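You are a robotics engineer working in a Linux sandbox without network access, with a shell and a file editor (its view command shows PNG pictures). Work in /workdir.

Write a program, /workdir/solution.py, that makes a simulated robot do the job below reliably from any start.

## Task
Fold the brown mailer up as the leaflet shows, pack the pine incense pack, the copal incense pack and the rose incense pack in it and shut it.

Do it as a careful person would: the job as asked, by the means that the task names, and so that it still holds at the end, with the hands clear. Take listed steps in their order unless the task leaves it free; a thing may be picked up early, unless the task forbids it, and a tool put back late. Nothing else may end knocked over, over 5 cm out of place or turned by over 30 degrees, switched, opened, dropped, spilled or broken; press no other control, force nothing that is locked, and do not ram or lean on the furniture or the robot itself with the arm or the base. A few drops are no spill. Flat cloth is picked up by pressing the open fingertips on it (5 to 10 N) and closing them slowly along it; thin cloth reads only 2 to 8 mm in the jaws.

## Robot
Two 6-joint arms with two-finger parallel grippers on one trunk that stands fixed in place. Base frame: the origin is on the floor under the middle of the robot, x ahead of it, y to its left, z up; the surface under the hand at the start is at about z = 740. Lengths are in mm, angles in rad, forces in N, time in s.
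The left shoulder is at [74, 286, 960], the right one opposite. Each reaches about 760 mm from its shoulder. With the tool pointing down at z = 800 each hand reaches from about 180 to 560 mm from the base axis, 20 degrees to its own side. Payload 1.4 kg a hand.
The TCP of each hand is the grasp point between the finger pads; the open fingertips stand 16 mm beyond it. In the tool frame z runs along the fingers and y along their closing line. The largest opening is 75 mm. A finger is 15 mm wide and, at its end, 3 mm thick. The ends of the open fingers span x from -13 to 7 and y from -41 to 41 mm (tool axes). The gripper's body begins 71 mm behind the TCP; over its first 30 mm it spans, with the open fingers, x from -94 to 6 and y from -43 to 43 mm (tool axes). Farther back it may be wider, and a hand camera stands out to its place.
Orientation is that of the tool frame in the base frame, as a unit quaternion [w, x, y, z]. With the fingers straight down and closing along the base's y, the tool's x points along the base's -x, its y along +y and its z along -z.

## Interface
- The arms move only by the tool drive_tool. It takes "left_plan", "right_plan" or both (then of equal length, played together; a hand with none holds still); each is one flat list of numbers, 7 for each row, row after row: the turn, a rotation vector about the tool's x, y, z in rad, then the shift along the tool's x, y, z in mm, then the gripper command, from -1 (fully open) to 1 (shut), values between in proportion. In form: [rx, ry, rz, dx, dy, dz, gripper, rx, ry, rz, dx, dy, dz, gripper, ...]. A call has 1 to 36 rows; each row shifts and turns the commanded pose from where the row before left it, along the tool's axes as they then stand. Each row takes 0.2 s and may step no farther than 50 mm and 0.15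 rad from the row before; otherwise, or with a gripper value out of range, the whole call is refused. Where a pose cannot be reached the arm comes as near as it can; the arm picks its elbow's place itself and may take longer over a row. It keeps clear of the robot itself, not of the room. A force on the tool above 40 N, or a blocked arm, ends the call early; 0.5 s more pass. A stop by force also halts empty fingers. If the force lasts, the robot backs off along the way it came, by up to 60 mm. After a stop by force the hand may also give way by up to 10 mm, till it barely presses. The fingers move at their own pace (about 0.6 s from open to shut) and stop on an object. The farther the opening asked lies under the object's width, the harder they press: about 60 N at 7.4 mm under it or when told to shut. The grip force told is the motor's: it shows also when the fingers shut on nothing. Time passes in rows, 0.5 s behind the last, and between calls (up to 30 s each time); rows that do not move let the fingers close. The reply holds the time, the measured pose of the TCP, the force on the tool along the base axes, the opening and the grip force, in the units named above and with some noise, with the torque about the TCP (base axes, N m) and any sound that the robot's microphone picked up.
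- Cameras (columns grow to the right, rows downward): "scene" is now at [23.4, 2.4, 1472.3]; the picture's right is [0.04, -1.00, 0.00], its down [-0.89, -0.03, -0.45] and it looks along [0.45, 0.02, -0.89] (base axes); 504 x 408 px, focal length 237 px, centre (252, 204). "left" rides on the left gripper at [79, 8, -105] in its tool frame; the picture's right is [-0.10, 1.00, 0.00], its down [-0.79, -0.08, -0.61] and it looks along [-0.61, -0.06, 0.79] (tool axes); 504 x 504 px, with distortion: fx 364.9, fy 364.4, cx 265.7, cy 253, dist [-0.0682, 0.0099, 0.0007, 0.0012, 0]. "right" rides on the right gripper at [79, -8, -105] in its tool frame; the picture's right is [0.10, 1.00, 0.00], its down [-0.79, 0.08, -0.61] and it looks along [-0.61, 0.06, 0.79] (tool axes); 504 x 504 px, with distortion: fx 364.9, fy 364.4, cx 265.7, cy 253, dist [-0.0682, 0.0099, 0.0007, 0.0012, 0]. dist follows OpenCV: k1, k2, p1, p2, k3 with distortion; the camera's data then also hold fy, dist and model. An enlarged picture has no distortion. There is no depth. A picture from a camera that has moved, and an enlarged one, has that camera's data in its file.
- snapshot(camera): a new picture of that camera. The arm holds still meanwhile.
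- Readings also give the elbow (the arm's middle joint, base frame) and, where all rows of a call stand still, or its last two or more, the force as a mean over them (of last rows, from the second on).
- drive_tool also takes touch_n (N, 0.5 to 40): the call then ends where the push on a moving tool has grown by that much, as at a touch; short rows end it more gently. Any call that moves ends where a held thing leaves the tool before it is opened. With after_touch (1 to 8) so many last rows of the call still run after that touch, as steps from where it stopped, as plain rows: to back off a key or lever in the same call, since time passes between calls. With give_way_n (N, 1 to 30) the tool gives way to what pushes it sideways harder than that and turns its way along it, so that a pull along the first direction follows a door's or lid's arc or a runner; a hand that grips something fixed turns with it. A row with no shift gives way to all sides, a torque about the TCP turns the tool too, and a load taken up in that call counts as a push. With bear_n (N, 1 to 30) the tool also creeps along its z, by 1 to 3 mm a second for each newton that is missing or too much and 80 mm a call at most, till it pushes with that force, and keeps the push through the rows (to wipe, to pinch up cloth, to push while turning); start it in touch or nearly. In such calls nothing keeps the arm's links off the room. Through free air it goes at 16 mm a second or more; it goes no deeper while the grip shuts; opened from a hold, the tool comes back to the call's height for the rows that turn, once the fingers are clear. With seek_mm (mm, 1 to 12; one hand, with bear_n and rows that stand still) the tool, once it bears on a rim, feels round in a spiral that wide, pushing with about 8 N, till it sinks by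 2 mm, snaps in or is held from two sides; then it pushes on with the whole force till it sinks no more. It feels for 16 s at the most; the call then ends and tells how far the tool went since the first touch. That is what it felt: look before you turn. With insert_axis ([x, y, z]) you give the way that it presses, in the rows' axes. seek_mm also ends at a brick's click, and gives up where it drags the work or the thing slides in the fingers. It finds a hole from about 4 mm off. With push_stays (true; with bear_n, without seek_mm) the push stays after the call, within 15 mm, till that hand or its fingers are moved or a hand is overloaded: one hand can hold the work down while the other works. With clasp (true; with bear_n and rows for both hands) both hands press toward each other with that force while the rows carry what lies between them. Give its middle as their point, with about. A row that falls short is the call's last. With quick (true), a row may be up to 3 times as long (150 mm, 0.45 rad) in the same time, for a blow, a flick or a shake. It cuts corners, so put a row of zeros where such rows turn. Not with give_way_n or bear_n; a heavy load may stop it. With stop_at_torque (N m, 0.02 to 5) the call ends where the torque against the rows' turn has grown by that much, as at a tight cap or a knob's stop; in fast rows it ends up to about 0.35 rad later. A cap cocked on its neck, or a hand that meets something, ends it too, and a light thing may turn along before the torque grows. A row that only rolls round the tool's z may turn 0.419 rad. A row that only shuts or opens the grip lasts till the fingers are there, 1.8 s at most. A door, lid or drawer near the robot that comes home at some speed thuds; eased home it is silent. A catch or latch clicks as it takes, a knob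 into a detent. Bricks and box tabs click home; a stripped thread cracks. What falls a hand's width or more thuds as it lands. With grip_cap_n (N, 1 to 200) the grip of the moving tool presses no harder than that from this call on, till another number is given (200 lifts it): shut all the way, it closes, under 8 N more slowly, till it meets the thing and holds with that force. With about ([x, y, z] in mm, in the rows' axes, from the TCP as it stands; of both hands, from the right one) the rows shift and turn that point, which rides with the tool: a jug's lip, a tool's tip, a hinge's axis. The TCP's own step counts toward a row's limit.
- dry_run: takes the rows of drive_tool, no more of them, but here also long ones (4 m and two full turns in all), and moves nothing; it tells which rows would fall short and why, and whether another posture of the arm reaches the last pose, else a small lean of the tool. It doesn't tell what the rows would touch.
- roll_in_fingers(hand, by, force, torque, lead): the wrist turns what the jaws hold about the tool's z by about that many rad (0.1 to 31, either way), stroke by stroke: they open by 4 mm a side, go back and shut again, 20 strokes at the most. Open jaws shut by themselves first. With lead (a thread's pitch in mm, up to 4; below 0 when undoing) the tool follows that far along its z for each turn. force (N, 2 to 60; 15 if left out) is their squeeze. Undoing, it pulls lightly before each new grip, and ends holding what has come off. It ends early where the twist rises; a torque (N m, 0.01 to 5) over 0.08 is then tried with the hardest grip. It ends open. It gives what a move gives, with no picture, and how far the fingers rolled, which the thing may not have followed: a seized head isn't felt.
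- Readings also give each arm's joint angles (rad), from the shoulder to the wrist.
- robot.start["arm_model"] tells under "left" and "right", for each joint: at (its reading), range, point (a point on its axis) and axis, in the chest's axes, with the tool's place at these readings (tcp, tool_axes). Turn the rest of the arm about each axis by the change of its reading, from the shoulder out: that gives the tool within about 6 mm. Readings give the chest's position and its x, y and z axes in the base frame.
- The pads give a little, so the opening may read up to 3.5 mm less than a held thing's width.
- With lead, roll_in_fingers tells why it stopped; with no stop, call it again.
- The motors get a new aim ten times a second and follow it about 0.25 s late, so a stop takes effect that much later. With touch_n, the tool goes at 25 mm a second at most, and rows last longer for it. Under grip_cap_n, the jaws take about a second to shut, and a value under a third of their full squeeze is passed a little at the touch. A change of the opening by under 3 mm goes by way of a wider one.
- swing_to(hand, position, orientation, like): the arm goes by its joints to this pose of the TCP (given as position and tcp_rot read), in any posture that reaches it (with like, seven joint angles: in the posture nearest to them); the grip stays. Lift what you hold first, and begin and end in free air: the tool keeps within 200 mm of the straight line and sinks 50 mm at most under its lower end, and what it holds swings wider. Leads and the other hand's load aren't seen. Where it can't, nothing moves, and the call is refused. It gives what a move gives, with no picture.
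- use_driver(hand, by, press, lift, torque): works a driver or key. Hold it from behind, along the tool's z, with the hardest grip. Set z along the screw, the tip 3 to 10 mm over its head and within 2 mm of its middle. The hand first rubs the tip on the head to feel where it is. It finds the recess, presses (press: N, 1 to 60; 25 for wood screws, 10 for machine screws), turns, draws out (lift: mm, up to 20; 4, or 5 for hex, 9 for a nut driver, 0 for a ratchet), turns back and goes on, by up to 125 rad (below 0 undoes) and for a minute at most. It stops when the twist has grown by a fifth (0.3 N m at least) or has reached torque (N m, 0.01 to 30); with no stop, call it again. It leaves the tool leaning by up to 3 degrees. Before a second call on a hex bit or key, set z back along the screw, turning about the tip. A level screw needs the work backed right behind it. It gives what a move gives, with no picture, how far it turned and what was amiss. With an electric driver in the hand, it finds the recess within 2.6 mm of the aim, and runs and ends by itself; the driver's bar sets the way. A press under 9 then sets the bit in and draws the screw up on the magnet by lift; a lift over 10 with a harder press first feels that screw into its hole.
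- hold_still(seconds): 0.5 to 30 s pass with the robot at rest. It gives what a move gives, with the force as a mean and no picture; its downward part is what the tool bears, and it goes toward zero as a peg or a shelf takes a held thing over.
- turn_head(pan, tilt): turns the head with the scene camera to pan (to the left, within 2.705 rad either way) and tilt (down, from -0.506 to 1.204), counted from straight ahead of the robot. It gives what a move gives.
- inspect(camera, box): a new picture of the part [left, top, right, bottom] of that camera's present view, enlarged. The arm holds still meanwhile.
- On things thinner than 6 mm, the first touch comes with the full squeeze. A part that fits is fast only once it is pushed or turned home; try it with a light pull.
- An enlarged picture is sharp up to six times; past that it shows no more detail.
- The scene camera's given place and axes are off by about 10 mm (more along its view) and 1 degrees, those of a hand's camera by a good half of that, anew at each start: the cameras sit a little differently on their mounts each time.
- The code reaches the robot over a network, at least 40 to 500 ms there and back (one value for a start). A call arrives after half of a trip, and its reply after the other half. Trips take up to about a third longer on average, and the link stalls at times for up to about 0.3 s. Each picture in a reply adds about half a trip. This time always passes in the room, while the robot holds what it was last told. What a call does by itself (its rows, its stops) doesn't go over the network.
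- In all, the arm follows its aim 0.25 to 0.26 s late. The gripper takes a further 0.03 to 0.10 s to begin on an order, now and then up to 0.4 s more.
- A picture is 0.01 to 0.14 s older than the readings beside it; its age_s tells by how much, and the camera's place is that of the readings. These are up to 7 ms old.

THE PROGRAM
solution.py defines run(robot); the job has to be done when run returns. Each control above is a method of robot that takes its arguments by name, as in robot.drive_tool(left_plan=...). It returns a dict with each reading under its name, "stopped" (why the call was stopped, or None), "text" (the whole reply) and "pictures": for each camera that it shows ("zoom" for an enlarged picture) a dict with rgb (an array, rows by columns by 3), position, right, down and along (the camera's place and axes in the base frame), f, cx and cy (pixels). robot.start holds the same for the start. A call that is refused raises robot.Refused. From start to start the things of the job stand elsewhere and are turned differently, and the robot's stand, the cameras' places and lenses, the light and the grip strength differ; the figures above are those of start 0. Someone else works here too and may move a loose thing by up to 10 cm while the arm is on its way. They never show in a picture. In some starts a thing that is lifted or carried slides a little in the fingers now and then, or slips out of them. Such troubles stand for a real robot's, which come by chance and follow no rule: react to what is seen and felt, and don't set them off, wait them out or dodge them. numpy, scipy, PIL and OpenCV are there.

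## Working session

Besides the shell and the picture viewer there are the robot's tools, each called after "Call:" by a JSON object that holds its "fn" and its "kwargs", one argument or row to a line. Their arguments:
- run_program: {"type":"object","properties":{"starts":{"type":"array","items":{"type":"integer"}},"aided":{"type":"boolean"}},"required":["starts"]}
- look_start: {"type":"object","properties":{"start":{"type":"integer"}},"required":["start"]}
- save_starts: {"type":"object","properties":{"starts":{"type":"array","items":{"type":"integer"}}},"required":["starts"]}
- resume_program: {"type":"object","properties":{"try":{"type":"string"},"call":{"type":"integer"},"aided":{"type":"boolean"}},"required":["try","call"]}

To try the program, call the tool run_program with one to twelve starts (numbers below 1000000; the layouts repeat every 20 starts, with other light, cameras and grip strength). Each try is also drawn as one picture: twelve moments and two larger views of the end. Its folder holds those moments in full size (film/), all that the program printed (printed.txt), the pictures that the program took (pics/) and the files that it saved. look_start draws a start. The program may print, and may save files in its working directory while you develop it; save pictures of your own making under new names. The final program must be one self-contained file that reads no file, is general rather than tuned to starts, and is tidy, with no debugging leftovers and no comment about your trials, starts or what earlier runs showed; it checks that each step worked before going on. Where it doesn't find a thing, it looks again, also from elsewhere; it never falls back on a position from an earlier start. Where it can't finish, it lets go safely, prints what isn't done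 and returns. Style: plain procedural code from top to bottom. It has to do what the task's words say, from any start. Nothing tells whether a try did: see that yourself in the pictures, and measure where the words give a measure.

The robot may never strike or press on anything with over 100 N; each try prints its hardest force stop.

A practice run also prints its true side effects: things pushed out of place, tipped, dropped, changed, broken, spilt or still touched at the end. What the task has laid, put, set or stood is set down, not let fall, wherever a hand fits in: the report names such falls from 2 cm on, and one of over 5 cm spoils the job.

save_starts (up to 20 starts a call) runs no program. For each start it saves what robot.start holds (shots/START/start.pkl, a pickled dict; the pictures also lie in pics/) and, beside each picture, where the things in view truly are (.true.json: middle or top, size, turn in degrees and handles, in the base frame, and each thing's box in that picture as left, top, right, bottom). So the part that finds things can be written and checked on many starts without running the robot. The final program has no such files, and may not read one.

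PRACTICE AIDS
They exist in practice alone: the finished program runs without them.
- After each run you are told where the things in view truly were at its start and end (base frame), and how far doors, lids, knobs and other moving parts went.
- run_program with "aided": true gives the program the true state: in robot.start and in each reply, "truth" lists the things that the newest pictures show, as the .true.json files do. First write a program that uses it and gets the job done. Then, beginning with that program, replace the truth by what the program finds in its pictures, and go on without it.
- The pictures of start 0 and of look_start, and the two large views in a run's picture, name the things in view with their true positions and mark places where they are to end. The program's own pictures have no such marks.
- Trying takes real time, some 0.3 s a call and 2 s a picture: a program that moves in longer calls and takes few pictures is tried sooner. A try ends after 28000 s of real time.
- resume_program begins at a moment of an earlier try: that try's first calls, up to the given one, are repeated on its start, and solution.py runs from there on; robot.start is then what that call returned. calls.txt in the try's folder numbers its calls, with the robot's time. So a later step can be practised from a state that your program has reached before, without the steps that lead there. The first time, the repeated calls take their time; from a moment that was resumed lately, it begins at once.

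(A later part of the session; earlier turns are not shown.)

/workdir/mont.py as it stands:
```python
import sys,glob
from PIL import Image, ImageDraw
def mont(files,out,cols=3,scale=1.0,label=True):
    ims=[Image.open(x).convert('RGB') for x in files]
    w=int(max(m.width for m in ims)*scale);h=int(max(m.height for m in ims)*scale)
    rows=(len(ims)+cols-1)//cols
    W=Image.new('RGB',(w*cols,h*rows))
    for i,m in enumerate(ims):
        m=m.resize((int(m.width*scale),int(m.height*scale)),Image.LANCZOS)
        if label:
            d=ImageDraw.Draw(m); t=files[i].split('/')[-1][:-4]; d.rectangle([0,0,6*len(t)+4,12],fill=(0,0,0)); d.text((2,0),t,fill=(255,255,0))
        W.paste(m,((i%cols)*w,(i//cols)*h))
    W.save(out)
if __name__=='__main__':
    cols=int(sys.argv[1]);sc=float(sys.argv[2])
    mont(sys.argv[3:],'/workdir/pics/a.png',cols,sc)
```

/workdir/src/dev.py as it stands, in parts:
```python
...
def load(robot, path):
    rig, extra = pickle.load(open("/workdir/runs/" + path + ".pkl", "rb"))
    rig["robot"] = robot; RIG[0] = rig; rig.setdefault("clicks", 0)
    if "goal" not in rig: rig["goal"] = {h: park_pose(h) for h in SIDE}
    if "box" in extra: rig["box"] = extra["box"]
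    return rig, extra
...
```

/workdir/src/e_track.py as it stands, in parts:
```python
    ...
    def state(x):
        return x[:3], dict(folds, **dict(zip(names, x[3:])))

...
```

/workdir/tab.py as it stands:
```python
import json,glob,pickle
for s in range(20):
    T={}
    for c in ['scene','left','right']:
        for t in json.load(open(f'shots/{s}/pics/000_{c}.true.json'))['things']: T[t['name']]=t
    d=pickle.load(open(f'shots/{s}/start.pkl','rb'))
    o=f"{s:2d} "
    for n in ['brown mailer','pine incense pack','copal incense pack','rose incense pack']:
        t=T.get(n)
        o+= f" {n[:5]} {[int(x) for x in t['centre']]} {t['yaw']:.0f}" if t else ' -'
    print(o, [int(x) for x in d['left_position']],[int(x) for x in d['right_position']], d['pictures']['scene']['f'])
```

```bash
cd /workdir && cat src/dev.py e.py fake.py lg.py ps.py; python3 tab.py; ls runs | tail -20
```

```text
import pickle, os
from PIL import Image
np.set_printoptions(precision=1, suppress=True, linewidth=200)
DEBUG = print
START = {}
def key_of(robot): return "%.1f_%.1f_%.1f" % tuple(robot.start["pictures"]["scene"]["position"])
def cached(robot):
    rig = new_rig(robot); import glob
    old, _ = pickle.load(open("/workdir/state/cal_" + key_of(robot) + ".pkl", "rb"))
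    for k in ("cal", "scene", "box"): rig[k] = old[k]
    centre_on_arms(rig); RIG[0] = rig
    return rig
def resumed(robot, start, box, **folds):
    rig = new_rig(type("S", (), {"start": pickle.load(open("/workdir/shots/%d/start.pkl" % start, "rb"))}))
    key = key_of(rig["robot"]); rig["robot"] = robot; rig["read"] = robot.hold_still(seconds=0.5)
    old, _ = pickle.load(open("/workdir/state/cal_" + key + ".pkl", "rb"))
    for k in ("cal", "scene", "box"): rig[k] = old[k]
    centre_on_arms(rig); RIG[0] = rig; rig["box"] = vec(*box); rig["folds"].update({k.replace("_", " "): v for k, v in folds.items()})
    for h in SIDE: restart_from_here(rig, h, rig["read"][h + "_opening"])
    return rig
LONG = {"front wall": "front", "back wall": "back", "lid": "lid", "tuck flap": "tuck"}
for _s in ("left", "right"):
    for _n, _k in (("front ear", "front ear"), ("back ear", "back ear"), ("outer wall", "outer"), ("wall top", "top"), ("inner wall", "inner"), ("lid wing", "wing")):
        LONG[_s + " " + _n] = _s + " " + _k
def take(rig, T):
    for n, t in T.items():
        if "now" in t and n[13:] in LONG: rig["folds"][LONG[n[13:]]] = t["now"]
def live(rig):
    T = {t["name"]: t for t in rig["read"].get("truth", [])}; m = T.get("brown mailer")
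    return " ".join("%s=%.1f" % (SHORT[n[13:]], t["now"]) for n, t in sorted(T.items()) if "now" in t and n[13:] in SHORT and abs(t["now"]) > 0.6) + (" | %.0f %.0f %.0f yaw %.0f tilt %.0f" % (*m["centre"], m["yaw"], m["tilt"]) if m else "")
def PEEK(rig, hand): print("      live", live(rig))
def learn(rig): take(rig, {t["name"]: t for t in rig["read"].get("truth", [])})
def focus(rig, at, half=120): truth(rig, "focus", at=at, half=half)
def sync(rig, tag=""):
    take(rig, truth(rig, "%s %.0fs" % (tag, rig["read"]["time"]), half=200))
    import json, glob; TRUE.append((tag, rig["box"].copy(), dict(rig["folds"]), rig["scene"].copy())); pickle.dump(TRUE, open("true.pkl", "wb"))
TRUE = []
def save(rig, name, **extra):
    pickle.dump(({k: v for k, v in rig.items() if k != "robot"}, extra), open(name + ".pkl", "wb"))
def load(robot, path):
    rig, extra = pickle.load(open("/workdir/runs/" + path + ".pkl", "rb"))
    rig["robot"] = robot; RIG[0] = rig; rig.setdefault("clicks", 0)
    if "goal" not in rig: rig["goal"] = {h: park_pose(h) for h in SIDE}
    if "box" in extra: rig["box"] = extra["box"]
    return rig, extra
SHORT = {"front wall": "F", "back wall": "B", "lid": "LID", "tuck flap": "TUCK"}
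for _s in ("left", "right"):
    for _n, _k in (("front ear", "fe"), ("back ear", "be"), ("outer wall", "o"), ("wall top", "t"), ("inner wall", "i"), ("lid wing", "w")):
        SHORT[_s + " " + _n] = _s[0].upper() + _k
def truth(rig, tag="", cams=("scene",), at=None, half=260):
    T = {}
    for c in cams:
        if c == "scene":
            whole = shifted(rig["head"], rig["scene"])
            centre = in_room(rig["box"], (30, 0, 40) if at is None else at)
            x, y = project(whole, centre)
            w = half * whole["f"][0] / ((centre - whole["p"]) @ whole["R"][:, 2])
            r = rig["robot"].inspect(camera="scene", box=[int(x - w), int(y - 0.81 * w), int(x + w), int(y + 0.81 * w)])
        else:
            r = rig["robot"].snapshot(camera=c)
        for t in r.get("truth", []): T[t["name"]] = t
    o = " ".join("%s=%.1f" % (SHORT[n[13:]], t["now"]) for n, t in sorted(T.items()) if "now" in t and n[13:] in SHORT and abs(t["now"]) > 0.6)
    m = T.get("brown mailer")
    print(tag, "|", o, "|", "%.0f %.0f %.0f yaw %.0f tilt %.0f" % (*m["centre"], m["yaw"], m["tilt"]) if m else "")
    return T
def state(rig, h, tag=""):
    p, R = tip_pose(rig, h)
    print(tag, h, "aim", in_box(rig["box"], rig["goal"][h][0]), "at", in_box(rig["box"], p), "F", rig["read"][h + "_force"], "gap", rig["read"][h + "_opening"], rig["read"]["stopped"] or "", rig["read"].get("sound", ""))
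def bp(rig, p, R, gap=0.0, F=(0, 0, 0)):
    return in_room(rig["box"], p), rz(rig["box"][2]) @ R, gap, rz(rig["box"][2]) @ F
LOG = []
_drive = drive
STRICT = [True]
def drive(rig, *a, **k):
    ok = _drive(rig, *a, **k)
    known = ("time", "left_", "right_", "chest", "head", "left joints", "right joints", "stops so far")
    for line in rig["read"]["text"].split("\n"):
        if not line.startswith(known): print("   !!", line[:170])
    if not ok and STRICT[0]:
        state(rig, "left"); state(rig, "right"); sync(rig, "abort"); raise Failed("drive")
    return ok

def swing(rig, h, g): return travel(rig, **{h: g})
def fg(rig, p, R, gap, side, F=(0, 0, 0)):
    return bp(rig, vec(*p) - R @ (0, side * gap / 2, 0), R, gap, F)

def fstate(rig, h, side, tag=""):
    p, R = tip_pose(rig, h); g = rig["goal"][h]
    print(tag, h[0], "aim", in_box(rig["box"], g[0] + g[1] @ (0, side * g[2] / 2, 0)), "at", in_box(rig["box"], p + R @ (0, side * g[2] / 2, 0)), "F", rig["read"][h + "_force"], "gap", rig["read"][h + "_opening"], rig["read"]["stopped"] or "", end=" ")


class Spy:
    def __init__(s, robot): s.r = robot; s.log = []
    def __getattr__(s, n): return getattr(s.r, n)
    def drive_tool(s, **k):
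        r = s.r.drive_tool(**k); rig = RIG[0]
        s.log.append((k, {n: v for n, v in r.items() if n not in ("pictures", "truth")}, dict(rig["aim"]), dict(rig["goal"]))); return r
RIG = [None]
def run(robot):
    robot = Spy(robot)
    try: main(robot)
    except Exception as e:
        import traceback; print("EXC", repr(e), [(f.name, f.lineno) for f in traceback.extract_tb(e.__traceback__)][1:5])
    pickle.dump(robot.log, open("log.pkl", "wb"))

def which(robot):
    import glob
    for f in glob.glob("/workdir/shots/*/start.pkl"):
        if np.allclose(pickle.load(open(f, "rb"))["pictures"]["scene"]["position"], robot.start["pictures"]["scene"]["position"]): return int(f.split("/")[-2])

KEPT = []
def KEEP(rig, view, unsure):
    KEPT.append((rig["read"]["time"], {k: view[k] for k in ("p", "R", "f", "c", "dist", "rgb")}, rig["box"].copy(), dict(rig["folds"]), unsure, rig["read"].get("truth"))); pickle.dump(KEPT, open("kept.pkl", "wb"))
T={s+"_"+n:90 for s in SIDE for n in ("outer","top","inner","front_ear","back_ear")}
def main(robot):
    rig = resumed(robot, 3, (374, -3, -1.5), front=50, back=76, left_wing=-8, **T)
    def check(tag, *unsure):
        stand_aside(rig); locate(rig, *unsure); print(tag, "%.0fs" % rig["read"]["time"], end=" "); rig["read"] = robot.hold_still(seconds=0.5); PEEK(rig, 0)
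        save(rig, tag)
    if rig["goal"]["left"][0][2] < 850:
        drive(rig, left=[moved(rig, "left", rig["goal"]["left"], (-10, 40, 60))], right=[above(rig["goal"]["right"], 35), moved(rig, "right", rig["goal"]["right"], (-45, 10, 120))])
    check("b", "front", "back")
    drag(rig, vec(365, 0, -90), (10, 15, 4), "left", leaning("left", 15, 180, 180))
    check("turned", "front", "back")
    def goal(hand, name, angle, force, clear=0):
        s = {"front": -1, "back": 1}[name]
        R = rz(90) @ leaning(hand, 66, 112, 190)
        tip = on_panel(dict(rig["folds"], **{name: angle}), name, (s * 108, 0, -3 - clear))
        return box_goal(rig, tip, R, 0.0, vec(-s * force, 0, -0.25 * force))
    far = dict(left=goal("left", "front", 48, 0, 14), right=goal("right", "back", 74, 0, 14))
    travel(rig, **{h: lifted(moved(rig, h, g, (25 * -SIDE[h], 0, 0)), 100) for h, g in far.items()})
    drive(rig, **{h: [g] for h, g in far.items()}); settle(rig, "left", "right")
    focus(rig, (0, 0, 40), 130)
    drive(rig, 60, left=[goal("left", "front", 55, 1), goal("left", "front", 76, 4)], right=[goal("right", "back", 76, 0), goal("right", "back", 76, 4)])
    for force in (8, 14, 20, 24, 28, 32):
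        drive(rig, 60, pause=1, left=[goal("left", "front", 82, force)], right=[goal("right", "back", 82, force)])
        print(force, *[(tip_in_box(rig, h), rig["read"][h + "_force"]) for h in SIDE], live(rig))
    drive(rig, 100, left=[goal("left", "front", 82, 0)], right=[goal("right", "back", 82, 0)])
    drive(rig, **{h: [g] for h, g in far.items()}); PEEK(rig, 0)
    check("clasped", "front", "back")
"""Offline run of solution.py against a perfect robot: reports reach, arm-arm, room and panel clearance."""
import sys, numpy as np, runpy, clr, cv2
from scipy.spatial.transform import Rotation
G = runpy.run_path('solution.py'); g = G['run'].__globals__
def capsules(hand, gap):
    s = clr.SIDE[hand]; h = gap / 2; L = []
    for k in (-1, 1):
        L += [('fs', 6, (2, k*(h+2), 14), (-2, k*(h+10), -55), 4), ('fb', 6, (-3, k*(h+2), 14), (-70, k*(h+10), -62), 4), ('rail', 6, (-44+k*34, -28, -86), (-44+k*34, 28, -86), 12)]
    L += [('motor', 6, (-44, 0, -105), (-44, 0, -150), 28), ('stalk', 6, (-10, 0, -135), (80, 8*s, -115), 5), ('cam', 6, (80, 8*s, -115), (80, 8*s, -115), 20),
          ('j5', 3, (-40, 0, 583), (-110, 0, 583), 41), ('l4', 3, (-80, 0, 583), (-40, 0, 509), 30), ('j4', 2, (-40, -12, 509), (-40, 12, 509), 42), ('fore', 2, (-40, 0, 509), (-40, 0, 310), 35),
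          ('upper', 1, (20, 0, 0), (20, 0, 264), 35)]
    return L
def cloud(hand, p, R, gap):
    P, r, N = [], [], []
    for d in np.arange(10, 88, 7.):
        th = np.interp(d, [0, 30, 65, 87], [2.5, 6.5, 25, 29])
        for x in np.linspace(6, -(6 + .84 * d), int(3 + d / 8)):
            for y in (gap / 2, gap / 2 + th):
                for k in (-1, 1): P.append((x, k * y, 16 - d)); r.append(0); N.append('finger%d' % d)
    for x in np.linspace(-90, 2, 9):
        for y in np.linspace(-39, 39, 8):
            for z in (-75, -97): P.append((x, y, z)); r.append(4); N.append('rail')
    P = list(np.array(P) @ R.T + p); C = [c for c in capsules(hand, gap) if c[0] not in ('fs', 'fb', 'rail', 'upper')]
    A, B, rr = clr.world(hand, p, R, C)
    for a, b, q, c in zip(A, B, rr, C):
        for t in np.linspace(0, 1, 6): P.append(a + (b - a) * t); r.append(q); N.append(c[0])
    return np.array(P), np.array(r), N
SIGNED = []
def panel_dist(P, folds, name):
    R, t = g['placing'](folds, name); L = (P - t) @ R; O = np.array(g['PANELS'][name][3], float); a = O; b = np.roll(O, -1, 0); d = b - a
    rel = L[:, None, :2] - a; s = np.clip((rel * d).sum(-1) / (d * d).sum(-1), 0, 1); e = np.linalg.norm(rel - s[..., None] * d, axis=-1).min(1)
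    cross = ((a[:, 1] > L[:, None, 1]) != (b[:, 1] > L[:, None, 1])) & (L[:, None, 0] < a[:, 0] + (L[:, None, 1] - a[:, 1]) * d[:, 0] / (d[:, 1] + 1e-12))
    e[cross.sum(1) % 2 == 1] = 0
    d = np.hypot(e, L[:, 2] - 1.5) - 1.5
    return np.where((e == 0) & (L[:, 2] < 1.5), L[:, 2] - 3, d) if name in SIGNED else d
def check(pose, gap, box=None, folds=None):
    W = {h: clr.world(h, *pose[h], capsules(h, gap[h])) for h in pose}; o = {}
    if len(W) == 2:
        a, b = W['left'], W['right']; d = clr.segdist(a[0], a[1], b[0], b[1]) - a[2][:, None] - b[2][None]
        i, j = np.unravel_index(d.argmin(), d.shape); N = [c[0] for c in capsules('left', 0)]
        o['arms'] = (d.min(), N[i] + '-' + N[j])
    for h in pose:
        q = clr.joints_for(h, *pose[h]); m = np.minimum(q - clr.JOINT_LOW, clr.JOINT_HIGH - q); m[2] = min(m[2], q[2] - 0.3)
        o[h[0] + 'reach'] = (np.degrees(m.min()), 'J%d' % (m.argmin() + 1))
        P, r, N = cloud(h, *pose[h], gap[h])
        d = np.maximum(P[:, 0] - 160, P[:, 2] - 850) - r; o[h[0] + 'plate'] = (d.min(), N[d.argmin()])
        d = np.maximum(P[:, 1] + 400, P[:, 2] - 782) - r; o[h[0] + 'rack'] = (d.min(), N[d.argmin()])
        body = np.array([n[:6] != 'finger' or int(n[6:]) > 40 for n in N])
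        d = np.where(body, P[:, 2] - 740 - r, 99); o[h[0] + 'table'] = (d.min(), N[d.argmin()])
        if folds is not None:
            Pb = g['in_box'](box, P); best = (99, '')
            for name in g['PANELS']:
                if name == 'floor': continue
                d = np.where(body, panel_dist(Pb, folds, name) - r, 99)
                if d.min() < best[0]: best = (d.min(), N[d.argmin()] + '/' + name)
            o[h[0] + 'panel'] = best
    return o
LIM = dict(rrack=12, arms=8, lreach=6, rreach=6, lplate=10, rplate=10, ltable=18, rtable=18, lpanel=4, rpanel=4)
class Fake:
    class Refused(Exception): pass
    def __init__(s):
        s.pose = {h: (g['park_pose'](h)[0] + (0, 0, 16), g['park_pose'](h)[1]) for h in clr.SIDE}; s.gap = {h: 75. for h in clr.SIDE}; s.t = 0; s.n = 0; s.rig = None; s.pinch = None
        s.start = s.reply(); s.known = []
    def reply(s):
        r = {'stopped': None, 'text': 'time', 'time': s.t}
        for h, (p, R) in s.pose.items():
            x, y, z, w = Rotation.from_matrix(R).as_quat()
            r.update({h + '_position': p, h + '_tcp_rot': [w, x, y, z], h + '_force': [0, 0, 0], h + '_ft_torque': [0, 0, 0], h + '_opening': s.gap[h], h + '_grasp_force': 0})
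        return r
    def report(s, checks):
        s.n += 1; bad = []
        for k, lim in LIM.items():
            v = min([(*c[k], i) for i, c in enumerate(checks) if k in c], default=(99,))
            if v[0] < lim: bad.append('%s %.0f %s @%d/%d' % (k, *v, len(checks)))
        if bad:
            f = sys._getframe(); L = []
            while f:
                if f.f_code.co_filename == 'solution.py' and f.f_code.co_name not in ('drive', 'settle', 'drive_held'): L.append('%s:%d' % (f.f_code.co_name, f.f_lineno))
                f = f.f_back
            print('  ??', ' '.join(L[:3]), '|', '; '.join(bad))
    def folds_at(s, plans):
        best = (6, s.rig['folds'])
        for h in plans:
            tip = s.pose[h][0] + s.pose[h][1] @ (0, 0, 16)
            for p, f in s.known:
                if np.linalg.norm(p - tip) < best[0]: best = (np.linalg.norm(p - tip), f)
        return best[1] if best[0] < 6 or not s.known else None
    def drive_tool(s, left_plan=None, right_plan=None, **k):
        plans = {h: np.reshape(p, (-1, 7)) for h, p in (('left', left_plan), ('right', right_plan)) if p is not None}; C = []
        if 'grip_cap_n' in k: s.pinch = next(iter(plans)) if k['grip_cap_n'] < 19 else None
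        for i in range(len(next(iter(plans.values())))):
            for h, rows in plans.items():
                p, R = s.pose[h]; r = rows[i]; s.pose[h] = (p + R @ r[3:6], R @ clr.rot(r[:3])); s.gap[h] = (1 - r[6]) * 37.5
                if s.pinch and s.gap[h] < 1 and h == s.pinch: s.gap[h] = 66.
                if np.linalg.norm(r[:3]) > .15 or np.linalg.norm(r[3:6]) > 50: print('  ?? row too long', r)
            C.append(check(s.pose, s.gap, s.rig['box'], None if 66. in s.gap.values() else s.folds_at(plans))); s.t += .2
        for h in plans:
            goal = s.rig['goal'][h]
            if goal[3].any():
                o = check({h: s.command(dict(s.rig, cal={h: np.zeros(22)}), h, goal)}, s.gap)
                C[-1].update({k: (v[0], v[1] + '*') for k, v in o.items() if k[1:] in ('plate', 'reach') and v[0] < C[-1][k][0]})
        s.report(C); s.t += .7; return s.reply()
    def snapshot(s, camera): return {}
    def hold_still(s, seconds): s.t += seconds; return s.reply()
def setup(box):
    R = Fake()
    def cached(robot):
        rig = {"robot": R, "read": R.start, "cal": {h: np.zeros(22) for h in clr.SIDE}, "goal": {}, "aim": {}, "trim": {}, "folds": dict(g['FLAT']), "clicks": 0, "box": np.array(box, float)}
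        for h in clr.SIDE: g['restart_from_here'](rig, h, 75.)
        R.rig = rig; return rig
    def loaded(robot, path):
        import pickle; rig = cached(robot); old = pickle.load(open('/workdir/runs/' + path + '.pkl', 'rb'))[0]
        for k in ('folds', 'box', 'hold', 'goal'):
            if k in old: rig[k] = old[k]
        for h in clr.SIDE:
            t, Rr = rig['goal'][h][:2]; R.pose[h] = rig['aim'][h] = (t - Rr @ (0, 0, 16), Rr); R.gap[h] = rig['goal'][h][2]
        rig['read'] = R.reply(); return rig
    def resumed(robot, start, box, **folds):
        rig = cached(robot); rig['box'] = np.array(box, float); rig['folds'].update({k.replace('_', ' '): v for k, v in folds.items()}); return rig
    g.update(resumed=resumed)
    none = lambda *a, **k: None
    g.update(which=lambda r: int(sys.argv[4]) if len(sys.argv) > 4 else 3, cached=cached, truth=lambda *a, **k: {}, state=none, save=none, sync=none, locate=none, PEEK=none, focus=none, live=none, learn=none, load=lambda r, p: (loaded(r, p), {}), DEBUG=none)
    g['within_reach'] = lambda hand, p, R: (p, R)
    R.command = g['command_for']; g['command_for'] = lambda rig, hand, goal: (goal[0] - goal[1] @ (0, 0, 16), goal[1])
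    return R
def watch(R):
    pg, rg, dh, dr = g['push_goal'], g['roll_goal'], g['drive_held'], g['drive']; seen = []
    def push_goal(rig, folds, *a, **k):
        r = pg(rig, folds, *a, **k); seen.append((r[0], {n: max(v, rig['folds'][n]) for n, v in folds.items()})); return r
    def roll_goal(*a, **k):
        r = rg(*a, **k); seen.append((r[0][0], r[1])); return r
    def drive_held(rig, speed, hand, path, **k):
        R.known = [x for x in seen if any(x[0] is p[0] for p in path)]; r = dh(rig, speed, hand, path, **k); R.known = []; return r
    g.update(push_goal=push_goal, roll_goal=roll_goal, drive_held=drive_held)
if __name__ == '__main__':
    R = setup([float(a) for a in sys.argv[1:4]] or (365, 0, 0)); watch(R)
    G['main'](R); print('fake ok, %.0f s, %d calls' % (R.t, R.n))
import pickle,sys,numpy as np,runpy,glob
from scipy.spatial.transform import Rotation
G=runpy.run_path('solution.py')
np.set_printoptions(precision=1,suppress=True,linewidth=200)
run=sys.argv[1]; a,b=int(sys.argv[2]),int(sys.argv[3])
cal=pickle.load(open(sys.argv[4] if len(sys.argv)>4 else 'runs/047_start3/B.pkl','rb'))[0]['cal']
for i,(k,r,aim,goal) in list(enumerate(pickle.load(open('runs/%s/log.pkl'%run,'rb'))))[a:b or None]:
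    o='%d %.0fs'%(i,r['time'])
    for h in ('left','right'):
        if h+'_plan' in k:
            p,R=G['tip_pose']({'cal':cal,'read':r},h); g=goal[h]
            o+=' | %s n%d goal %s miss %s rot %s F %s want %s gap %.0f'%(h[0],len(k[h+'_plan'])//7,g[0],p-g[0],np.degrees(G['rotvec'](R@g[1].T)),np.array(r[h+'_force']),g[3],r[h+'_opening'])
    print(o)
"""random search for a pusher's attitude: goals(x) -> [(goal, folds)]"""
import numpy as np, fake, sys
from fake import g, check, cloud, panel_dist
globals().update({k:v for k,v in g.items() if not k.startswith('__') and k not in ('check',)})
def rig_at(box, **folds):
    return {'box':np.array(box,float),'cal':{h:np.zeros(22) for h in SIDE},'folds':dict(FLAT,**{k.replace('_',' '):v for k,v in folds.items()})}
def rate(rig, hand, items, avoid, other=None, low=0):
    o={'plate':99,'reach':99,'table':99,'avoid':99,'arms':99,'pack':99}; h=hand[0]
    for goal,folds in items:
        pose=(goal[0]-goal[1]@TIP,goal[1]); P={hand:pose}; gp={hand:goal[2]}
        if other: P[OTHER[hand]]=(other[0]-other[1]@TIP,other[1]); gp[OTHER[hand]]=other[2]
        c=check(P,gp); c2=check({hand:command_for(rig,hand,goal)},gp) if goal[3].any() else c
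        o['plate']=min(o['plate'],c[h+'plate'][0]-8,c2[h+'plate'][0]-8); o['reach']=min(o['reach'],2*c[h+'reach'][0],2*c2[h+'reach'][0])
        if other: o['arms']=min(o['arms'],c['arms'][0]-4)
        X,r,N=cloud(hand,*pose,goal[2]); Xb=in_box(rig['box'],X); far=np.array([n[:6]!='finger' or int(n[6:])>30 for n in N])
        o['table']=min(o['table'],(Xb[:,2]-r)[far].min()-4)
        o['pack']=min(o['pack'],np.maximum(Xb[:,2]-r-18,172-abs(Xb[:,1])-r).min())
        for name in avoid: o['avoid']=min(o['avoid'],(panel_dist(Xb,folds,name)-r).min())
    return o
def search(f, lo, hi, n=150, top=3, steps=70):
    rng=np.random.default_rng(0)
    def ev(x):
        o=f(x); return min(o.values()),x,o
    for b in sorted([ev(rng.uniform(lo,hi)) for _ in range(n)],key=lambda t:-t[0])[:top]:
        for i in range(steps):
            c=ev(np.clip(b[1]+rng.normal(0,1,len(lo))*(np.array(hi)-lo)*0.08*(1-i/(steps+10)),lo,hi))
            if c[0]>b[0]: b=c
        print('%.0f'%b[0],np.round(b[1]),{k:round(v) for k,v in b[2].items()})
 0  brown [307, -18, 741] -89 pine  [286, 317, 748] -98 copal [499, -243, 748] -89 rose  [408, -350, 748] 74 [266, 61, 997] [360, -271, 951] 237.4
 1  brown [293, 69, 741] -98 pine  [364, 391, 748] -75 copal [475, -159, 748] -84 rose  [424, -254, 748] 80 [307, 133, 951] [323, -83, 951] 261.8
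 2  brown [278, -76, 741] -118 pine  [237, 232, 748] -112 copal [495, -312, 748] 92 rose  [464, -369, 748] -91 [270, 46, 993] [345, -295, 951] 208.5
 3  brown [362, -10, 741] -93 pine  [450, 313, 748] -72 copal [530, -226, 748] -79 rose  [392, -311, 748] -89 [346, 493, 949] [375, -245, 951] 194.7
 4  brown [353, -4, 741] -89 pine  [460, 311, 748] -107 copal [556, -210, 748] -102 rose  [509, -299, 748] 102 [255, 94, 1019] [309, -546, 951] 218.0
 5  brown [337, 71, 741] -64 pine  [410, 349, 748] -62 copal [548, -174, 748] -74 rose  [443, -265, 748] -85 [339, 200, 951] [314, -108, 951] 232.9
 6  brown [357, 61, 741] -95 pine  [392, 395, 748] -60 copal [500, -152, 748] -90 rose  [519, -214, 748] -89 [343, 198, 951] [346, -501, 951] 243.5
 7  brown [365, 4, 741] -93 pine  [396, 336, 748] -79 copal [611, -210, 748] -64 rose  [531, -310, 748] 91 [253, 99, 1014] [251, -476, 1012] 210.4
 8  brown [307, 23, 741] -80 pine  [469, 274, 748] -106 copal [509, -173, 748] -78 rose  [535, -290, 748] 65 [301, 146, 1006] [306, -131, 951] 243.0
 9  brown [303, -95, 741] -90 pine  [250, 259, 748] -83 copal [486, -298, 748] -96 rose  [450, -368, 748] -91 [271, 32, 951] [316, -236, 951] 253.9
10  brown [315, -61, 741] -88 pine  [275, 279, 748] -88 copal [514, -308, 748] -92 rose  [418, -365, 748] -91 [269, 48, 981] [320, -276, 1015] 195.7
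11  brown [309, 12, 741] -75 pine  [444, 289, 748] -70 copal [556, -207, 748] -87 rose  [500, -268, 748] -91 [248, 112, 1022] [252, -475, 975] 193.0
12  brown [238, -99, 741] -86 pine  [351, 266, 748] -86 copal [463, -284, 748] -71 rose  [450, -368, 748] -91 [272, 25, 952] [316, -317, 1021] 230.0
13  brown [332, -113, 741] -110 pine  [321, 211, 748] -79 copal [483, -364, 748] -94 rose  [507, -431, 748] 93 [271, -6, 978] [378, -320, 951] 254.2
14  brown [305, 37, 741] -86 pine  [347, 356, 748] -111 copal [481, -186, 748] -91 rose  [399, -271, 748] -93 [299, 143, 998] [309, -121, 951] 204.7
15  brown [265, -24, 741] -95 pine  [282, 323, 748] -89 copal [509, -244, 748] -74 rose  [450, -318, 748] -91 [261, 75, 1017] [324, -223, 951] 227.5
16  brown [318, -62, 741] -79 pine  [409, 241, 748] -53 copal [547, -207, 748] -81 rose  [613, -298, 748] 102 [267, 52, 951] [230, -495, 1002] 205.0
17  brown [315, -191, 741] -76 pine  [414, 185, 748] -110 copal [526, -356, 748] -90 rose  [563, -463, 748] 71 [272, 9, 952] [289, -358, 1023] 226.9
18  brown [314, 29, 741] -79 pine  [361, 328, 748] -89 copal [570, -182, 748] -103 rose  [576, -272, 748] 101 [256, 89, 1001] [260, -467, 1002] 236.3
19  brown [312, -91, 741] -89 pine  [390, 238, 748] -112 copal [543, -291, 748] -92 rose  [519, -360, 748] -81 [273, 22, 952] [293, -263, 1006] 219.6
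037_start4
037_start7
038_start3
038_start4
038_start7
039_start3
040_start3
041_start3
042_start3
043_start3
044_start3
045_start3
046_start3
046_start7
047_start3
048_start3
049_start3
050_start3
051_start3
052_start3
```

```bash
cd /workdir
python3 - <<'E'
import json
T=json.load(open('shots/3/pics/000_scene.true.json'))
T=T if isinstance(T,list) else T.get('things',T)
for t in T:
    if 'mailer' in t['name'] or 'incense' in t['name'] or 'leaf' in t['name']: print(t)
E
ls pics | head -50; ls runs/052_start3; grep -n hold_still runs/052_start3/calls.txt
```

```text
{'name': 'brown mailer', 'centre': [362.0, -10.0, 741.0], 'size': [226.0, 95.0, 3.0], 'yaw': -93.0, 'tilt': 0, 'foot_top_z': [740.0, 743.0], 'box': [222, 212, 277, 234]}
{'name': 'pine incense pack', 'centre': [450.0, 313.0, 748.0], 'size': [36.0, 172.0, 16.0], 'yaw': -72.0, 'tilt': 0, 'foot_top_z': [740.0, 756.0], 'box': [169, 187, 184, 222]}
{'name': 'brown mailer inside', 'top': [366.0, -10.0, 743.0], 'size': [182.0, 68.0], 'yaw': -93.0}
{'name': 'copal incense pack', 'centre': [530.0, -226.0, 748.0], 'size': [36.0, 172.0, 16.0], 'yaw': -79.0, 'tilt': 0, 'foot_top_z': [740.0, 756.0], 'box': [287, 174, 307, 205]}
{'name': 'rose incense pack', 'centre': [392.0, -311.0, 748.0], 'size': [36.0, 172.0, 16.0], 'yaw': -89.0, 'tilt': 0, 'foot_top_z': [740.0, 756.0], 'box': [313, 197, 330, 235]}
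{'name': 'brown mailer right inner wall', 'centre': [352.0, -236.0, 741.0], 'handles': [[350.0, -263.0, 741.0]], 'moves': 'turns', 'axis': [-1.0, 0.05, 0.0], 'pivot': [353.0, -201.0, 741.0], 'now': -0.0, 'shut_open': [90.0, 0.0], 'box': [295, 215, 313, 235]}
{'name': 'brown mailer right wall top', 'centre': [353.0, -198.0, 741.0], 'moves': 'turns', 'axis': [-1.0, 0.05, 0.0], 'pivot': [353.0, -194.0, 741.0], 'now': -0.0, 'shut_open': [90.0, 0.0]}
{'name': 'brown mailer right outer wall', 'centre': [355.0, -159.0, 741.0], 'moves': 'turns', 'axis': [-1.0, 0.05, 0.0], 'pivot': [357.0, -123.0, 741.0], 'now': -0.0, 'shut_open': [90.0, 0.0], 'box': [277, 213, 295, 236]}
{'name': 'brown mailer right back ear', 'centre': [437.0, -145.0, 741.0], 'handles': [[433.0, -159.0, 741.0]], 'moves': 'turns', 'axis': [-1.0, 0.05, 0.0], 'pivot': [440.0, -124.0, 741.0], 'now': 0.0, 'shut_open': [90.0, 0.0], 'box': [276, 200, 286, 213]}
{'name': 'brown mailer right front ear', 'centre': [275.0, -137.0, 741.0], 'handles': [[277.0, -152.0, 741.0]], 'moves': 'turns', 'axis': [-1.0, 0.05, 0.0], 'pivot': [273.0, -116.0, 741.0], 'now': -0.0, 'shut_open': [90.0, 0.0], 'box': [277, 235, 288, 251]}
{'name': 'brown mailer right lid wing', 'centre': [519.0, -145.0, 741.0], 'handles': [[525.0, -174.0, 741.0]], 'moves': 'turns', 'axis': [-1.0, 0.05, 0.0], 'pivot': [520.0, -120.0, 741.0], 'now': 0.0, 'shut_open': [90.0, 0.0], 'box': [273, 184, 287, 199]}
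a.png
all_scene.png
b.png
f00.png
f05.png
f10.png
f15.png
f20.png
f25.png
f30.png
f35.png
f40.png
f45.png
rect.png
s0.png
s1.png
s10.png
s11.png
s12.png
s13.png
s14.png
s15.png
s16.png
s17.png
s18.png
s19.png
s2.png
s3.png
s4.png
s5.png
s8.png
s9.png
t0.png
t1.png
t2.png
t3.png
t4.png
t5.png
t6.png
t7.png
b.pkl
calls.txt
film
film.png
kept.pkl
log.pkl
pics
printed.txt
solution.py
14:14 26.1 s hold_still
27:27 50.5 s hold_still
40:40 76.2 s hold_still
63:63 113.9 s hold_still
121:121 208.5 s hold_still
152:152 260.0 s hold_still
170:170 283.4 s hold_still
172:172 285.8 s hold_still
176:176 293.9 s hold_still
```

```bash
cd /workdir && ls runs/052_start3/film runs/052_start3/pics | head -60; cat runs/052_start3/printed.txt | cut -c1-250; sed -n 170,200p runs/052_start3/calls.txt; ls -la pics/b.png; find . -name "*leaf*" | head
```

```text
runs/052_start3/film:
00_281s.png
01_281s.png
02_296s.png
03_296s.png
04_314s.png
05_314s.png
06_331s.png
07_331s.png
08_350s.png
09_350s.png
10_353s.png
11_353s.png

runs/052_start3/pics:
214_zoom.json
214_zoom.png
225_zoom.json
225_zoom.png
234_zoom.json
234_zoom.png
243_zoom.json
243_zoom.png
253_zoom.json
253_zoom.png
   locate [ 2.  -1.6  0.3] {'front': np.float64(48.7), 'back': np.float64(78.1)} missed 0.000
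b 292s       live Lw=-8.2 Lt=85.0 Rt=77.8 | 366 -5 741 yaw -92 tilt 0
   locate [53.  10.1 15.7] {} missed 0.018
   locate [13.3 15.   4. ] {} missed 0.019
   locate [9.6 1.3 8.4] {} missed 0.008
   locate [ 4.2 10.5 10.4] {} missed 0.011
EXC Failed('the mailer could not be moved into reach') [('main', 1278), ('drag', 930)]
170 283.4 s hold_still
171 284.7 s drive_tool
172 285.8 s hold_still
173 288.3 s drive_tool
174 291.8 s drive_tool
175 291.9 s inspect
176 293.9 s hold_still
177 296.4 s drive_tool
178 297.8 s drive_tool
179 299.2 s drive_tool
180 303.1 s drive_tool
181 303.9 s drive_tool
182 304.7 s drive_tool
183 306.9 s drive_tool
184 310.0 s drive_tool
185 310.1 s inspect
186 313.7 s drive_tool
187 315.1 s drive_tool
188 316.5 s drive_tool
189 318.1 s drive_tool
190 319.1 s drive_tool
191 321.4 s drive_tool
192 324.5 s drive_tool
193 324.6 s inspect
194 328.2 s drive_tool
195 329.6 s drive_tool
196 331.0 s drive_tool
197 332.0 s drive_tool
198 333.0 s drive_tool
199 335.2 s drive_tool
200 338.2 s drive_tool
-rw-r--r-- 1 agent agent 1969647 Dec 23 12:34 pics/b.png
```

View /workdir/start0/pics/000_scene.png

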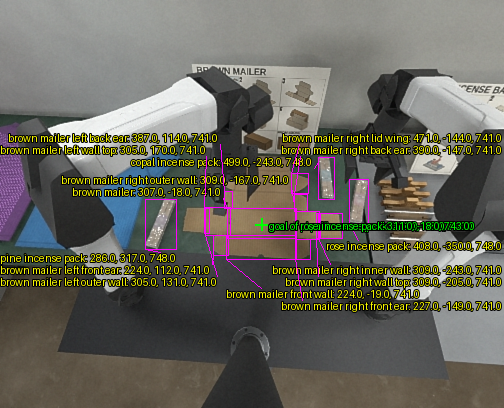

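View /workdir/pics/b.png

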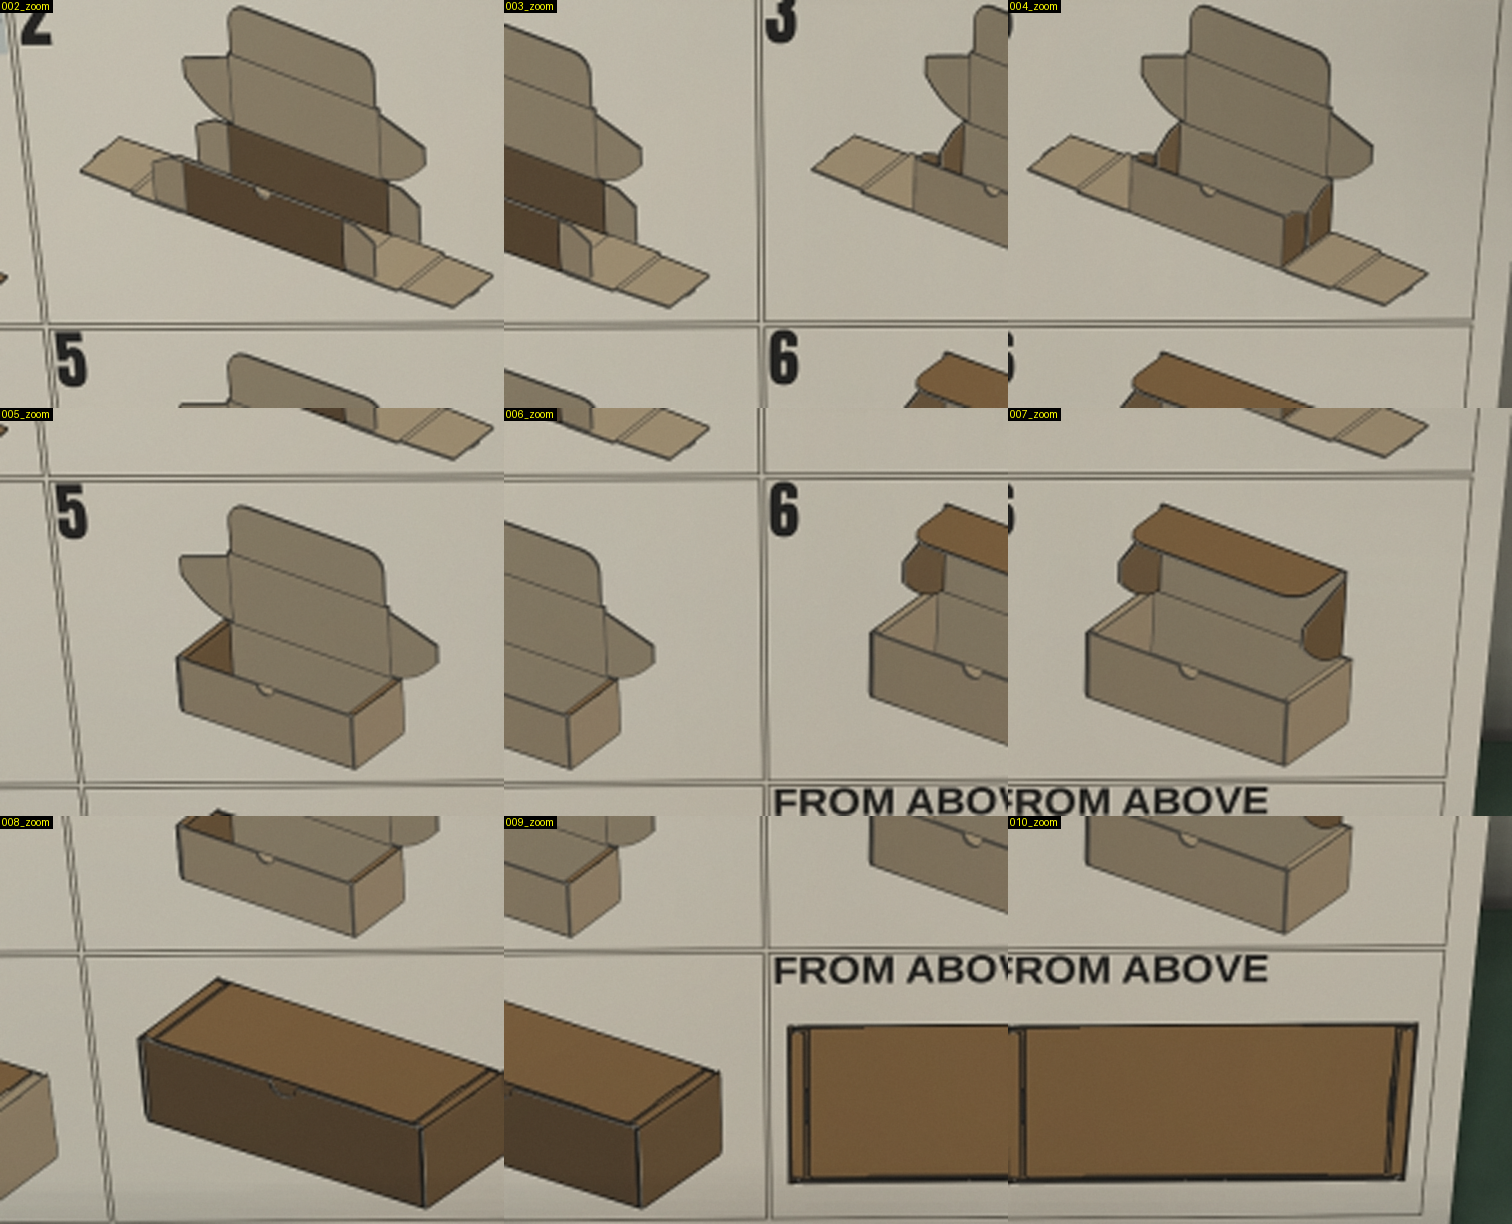

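```bash
cd /workdir && python3 mont.py 3 1 runs/052_start3/pics/214_zoom.png runs/052_start3/pics/225_zoom.png runs/052_start3/film/00_281s.png runs/052_start3/film/01_281s.png runs/052_start3/film/02_296s.png runs/052_start3/film/03_296s.png; python3 lg.py 052_start3 0 12
```

```text
0 288s | l n9 goal [434.6 219.1 874.6] miss [ 1.1  0.3 -2. ] rot [ 2.6 -1.7  5.3] F [ 2.   0.4 -0.8] want [0. 0. 0.] gap 0 | r n9 goal [373.5  49.2 867.2] miss [-2.5 -4.4 -7.8] rot [-0.7  1.2  0.3] F [-1.1 -2.  -2.1] want [0. 0. 0.] gap 0
1 292s | l n14 goal [330.  338.5 900. ] miss [ 1.2  0.3 -0.5] rot [-0.6  0.1 -0.1] F [ 3.5 -0.3  1.2] want [0. 0. 0.] gap 0 | r n14 goal [ 330.  -341.5  900. ] miss [-1.7 -0.9  2.4] rot [-1.   0.8  0.3] F [-4.7  2.9 -0.9] want [0. 0. 0.] gap 0
2 296s | l n9 goal [376.   -4.6 860. ] miss [0.5 3.  3.4] rot [ 0.1  0.4 -0.1] F [-4.1  4.  -1.1] want [0. 0. 0.] gap 66
3 298s | l n4 goal [376.   -4.6 756. ] miss [ 3.8 -1.5  4.6] rot [-0.4  0.1  0.1] F [ 0.2 -1.1  0.7] want [0. 0. 0.] gap 66
4 299s | l n4 goal [376.   -4.6 745. ] miss [0.2 0.3 0.2] rot [ 0.1  0.  -0. ] F [ 2.1 -0.9 10.3] want [  0.   0. -11.] gap 66
5 303s | l n16 goal [361.3   1.6 745. ] miss [ 4.4 -8.1  0.3] rot [-2.2 -0.5  0.9] F [-2.2  1.5 11. ] want [  0.   0. -11.] gap 66
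6 304s | l n1 goal [360.4  12.4 745. ] miss [  5.4 -18.8   1. ] rot [-3.5 -1.   0.2] F [ 4.3 -5.3  7.6] want [  0.   0. -11.] gap 66
7 305s | l n1 goal [359.3  23.1 745. ] miss [  6.3 -24.6   1.2] rot [-5.2 -1.  -0.5] F [ 3.6 -6.2  6.7] want [  0.   0. -11.] gap 66
8 307s | l n8 goal [365.5  -1.8 860. ] miss [ 0.3  0.4 -2.2] rot [0.1 0.5 0.2] F [ 0.1  0.4 -2.5] want [0. 0. 0.] gap 66
9 310s | l n12 goal [330.  339.1 900. ] miss [ 0.5 -0.9  0.3] rot [ 0.3 -0.2  0. ] F [-5.3 -2.1 -2. ] want [0. 0. 0.] gap 66 | r n12 goal [ 330.  -340.9  900. ] miss [-1.4 -1.5  2.7] rot [-1.   0.7  0.4] F [-1.   0.2 -0.5] want [0. 0. 0.] gap 0
10 314s | l n12 goal [418.5   8.3 860. ] miss [1.4 2.4 1.2] rot [-0.4  0.2  0.5] F [-6.4  5.1 -1.3] want [0. 0. 0.] gap 66
11 315s | l n4 goal [418.5   8.3 756. ] miss [ 2.2 -0.6 12.3] rot [-0.6 -0.1  0.3] F [ 1.9 -1.1  4.1] want [0. 0. 0.] gap 66
```

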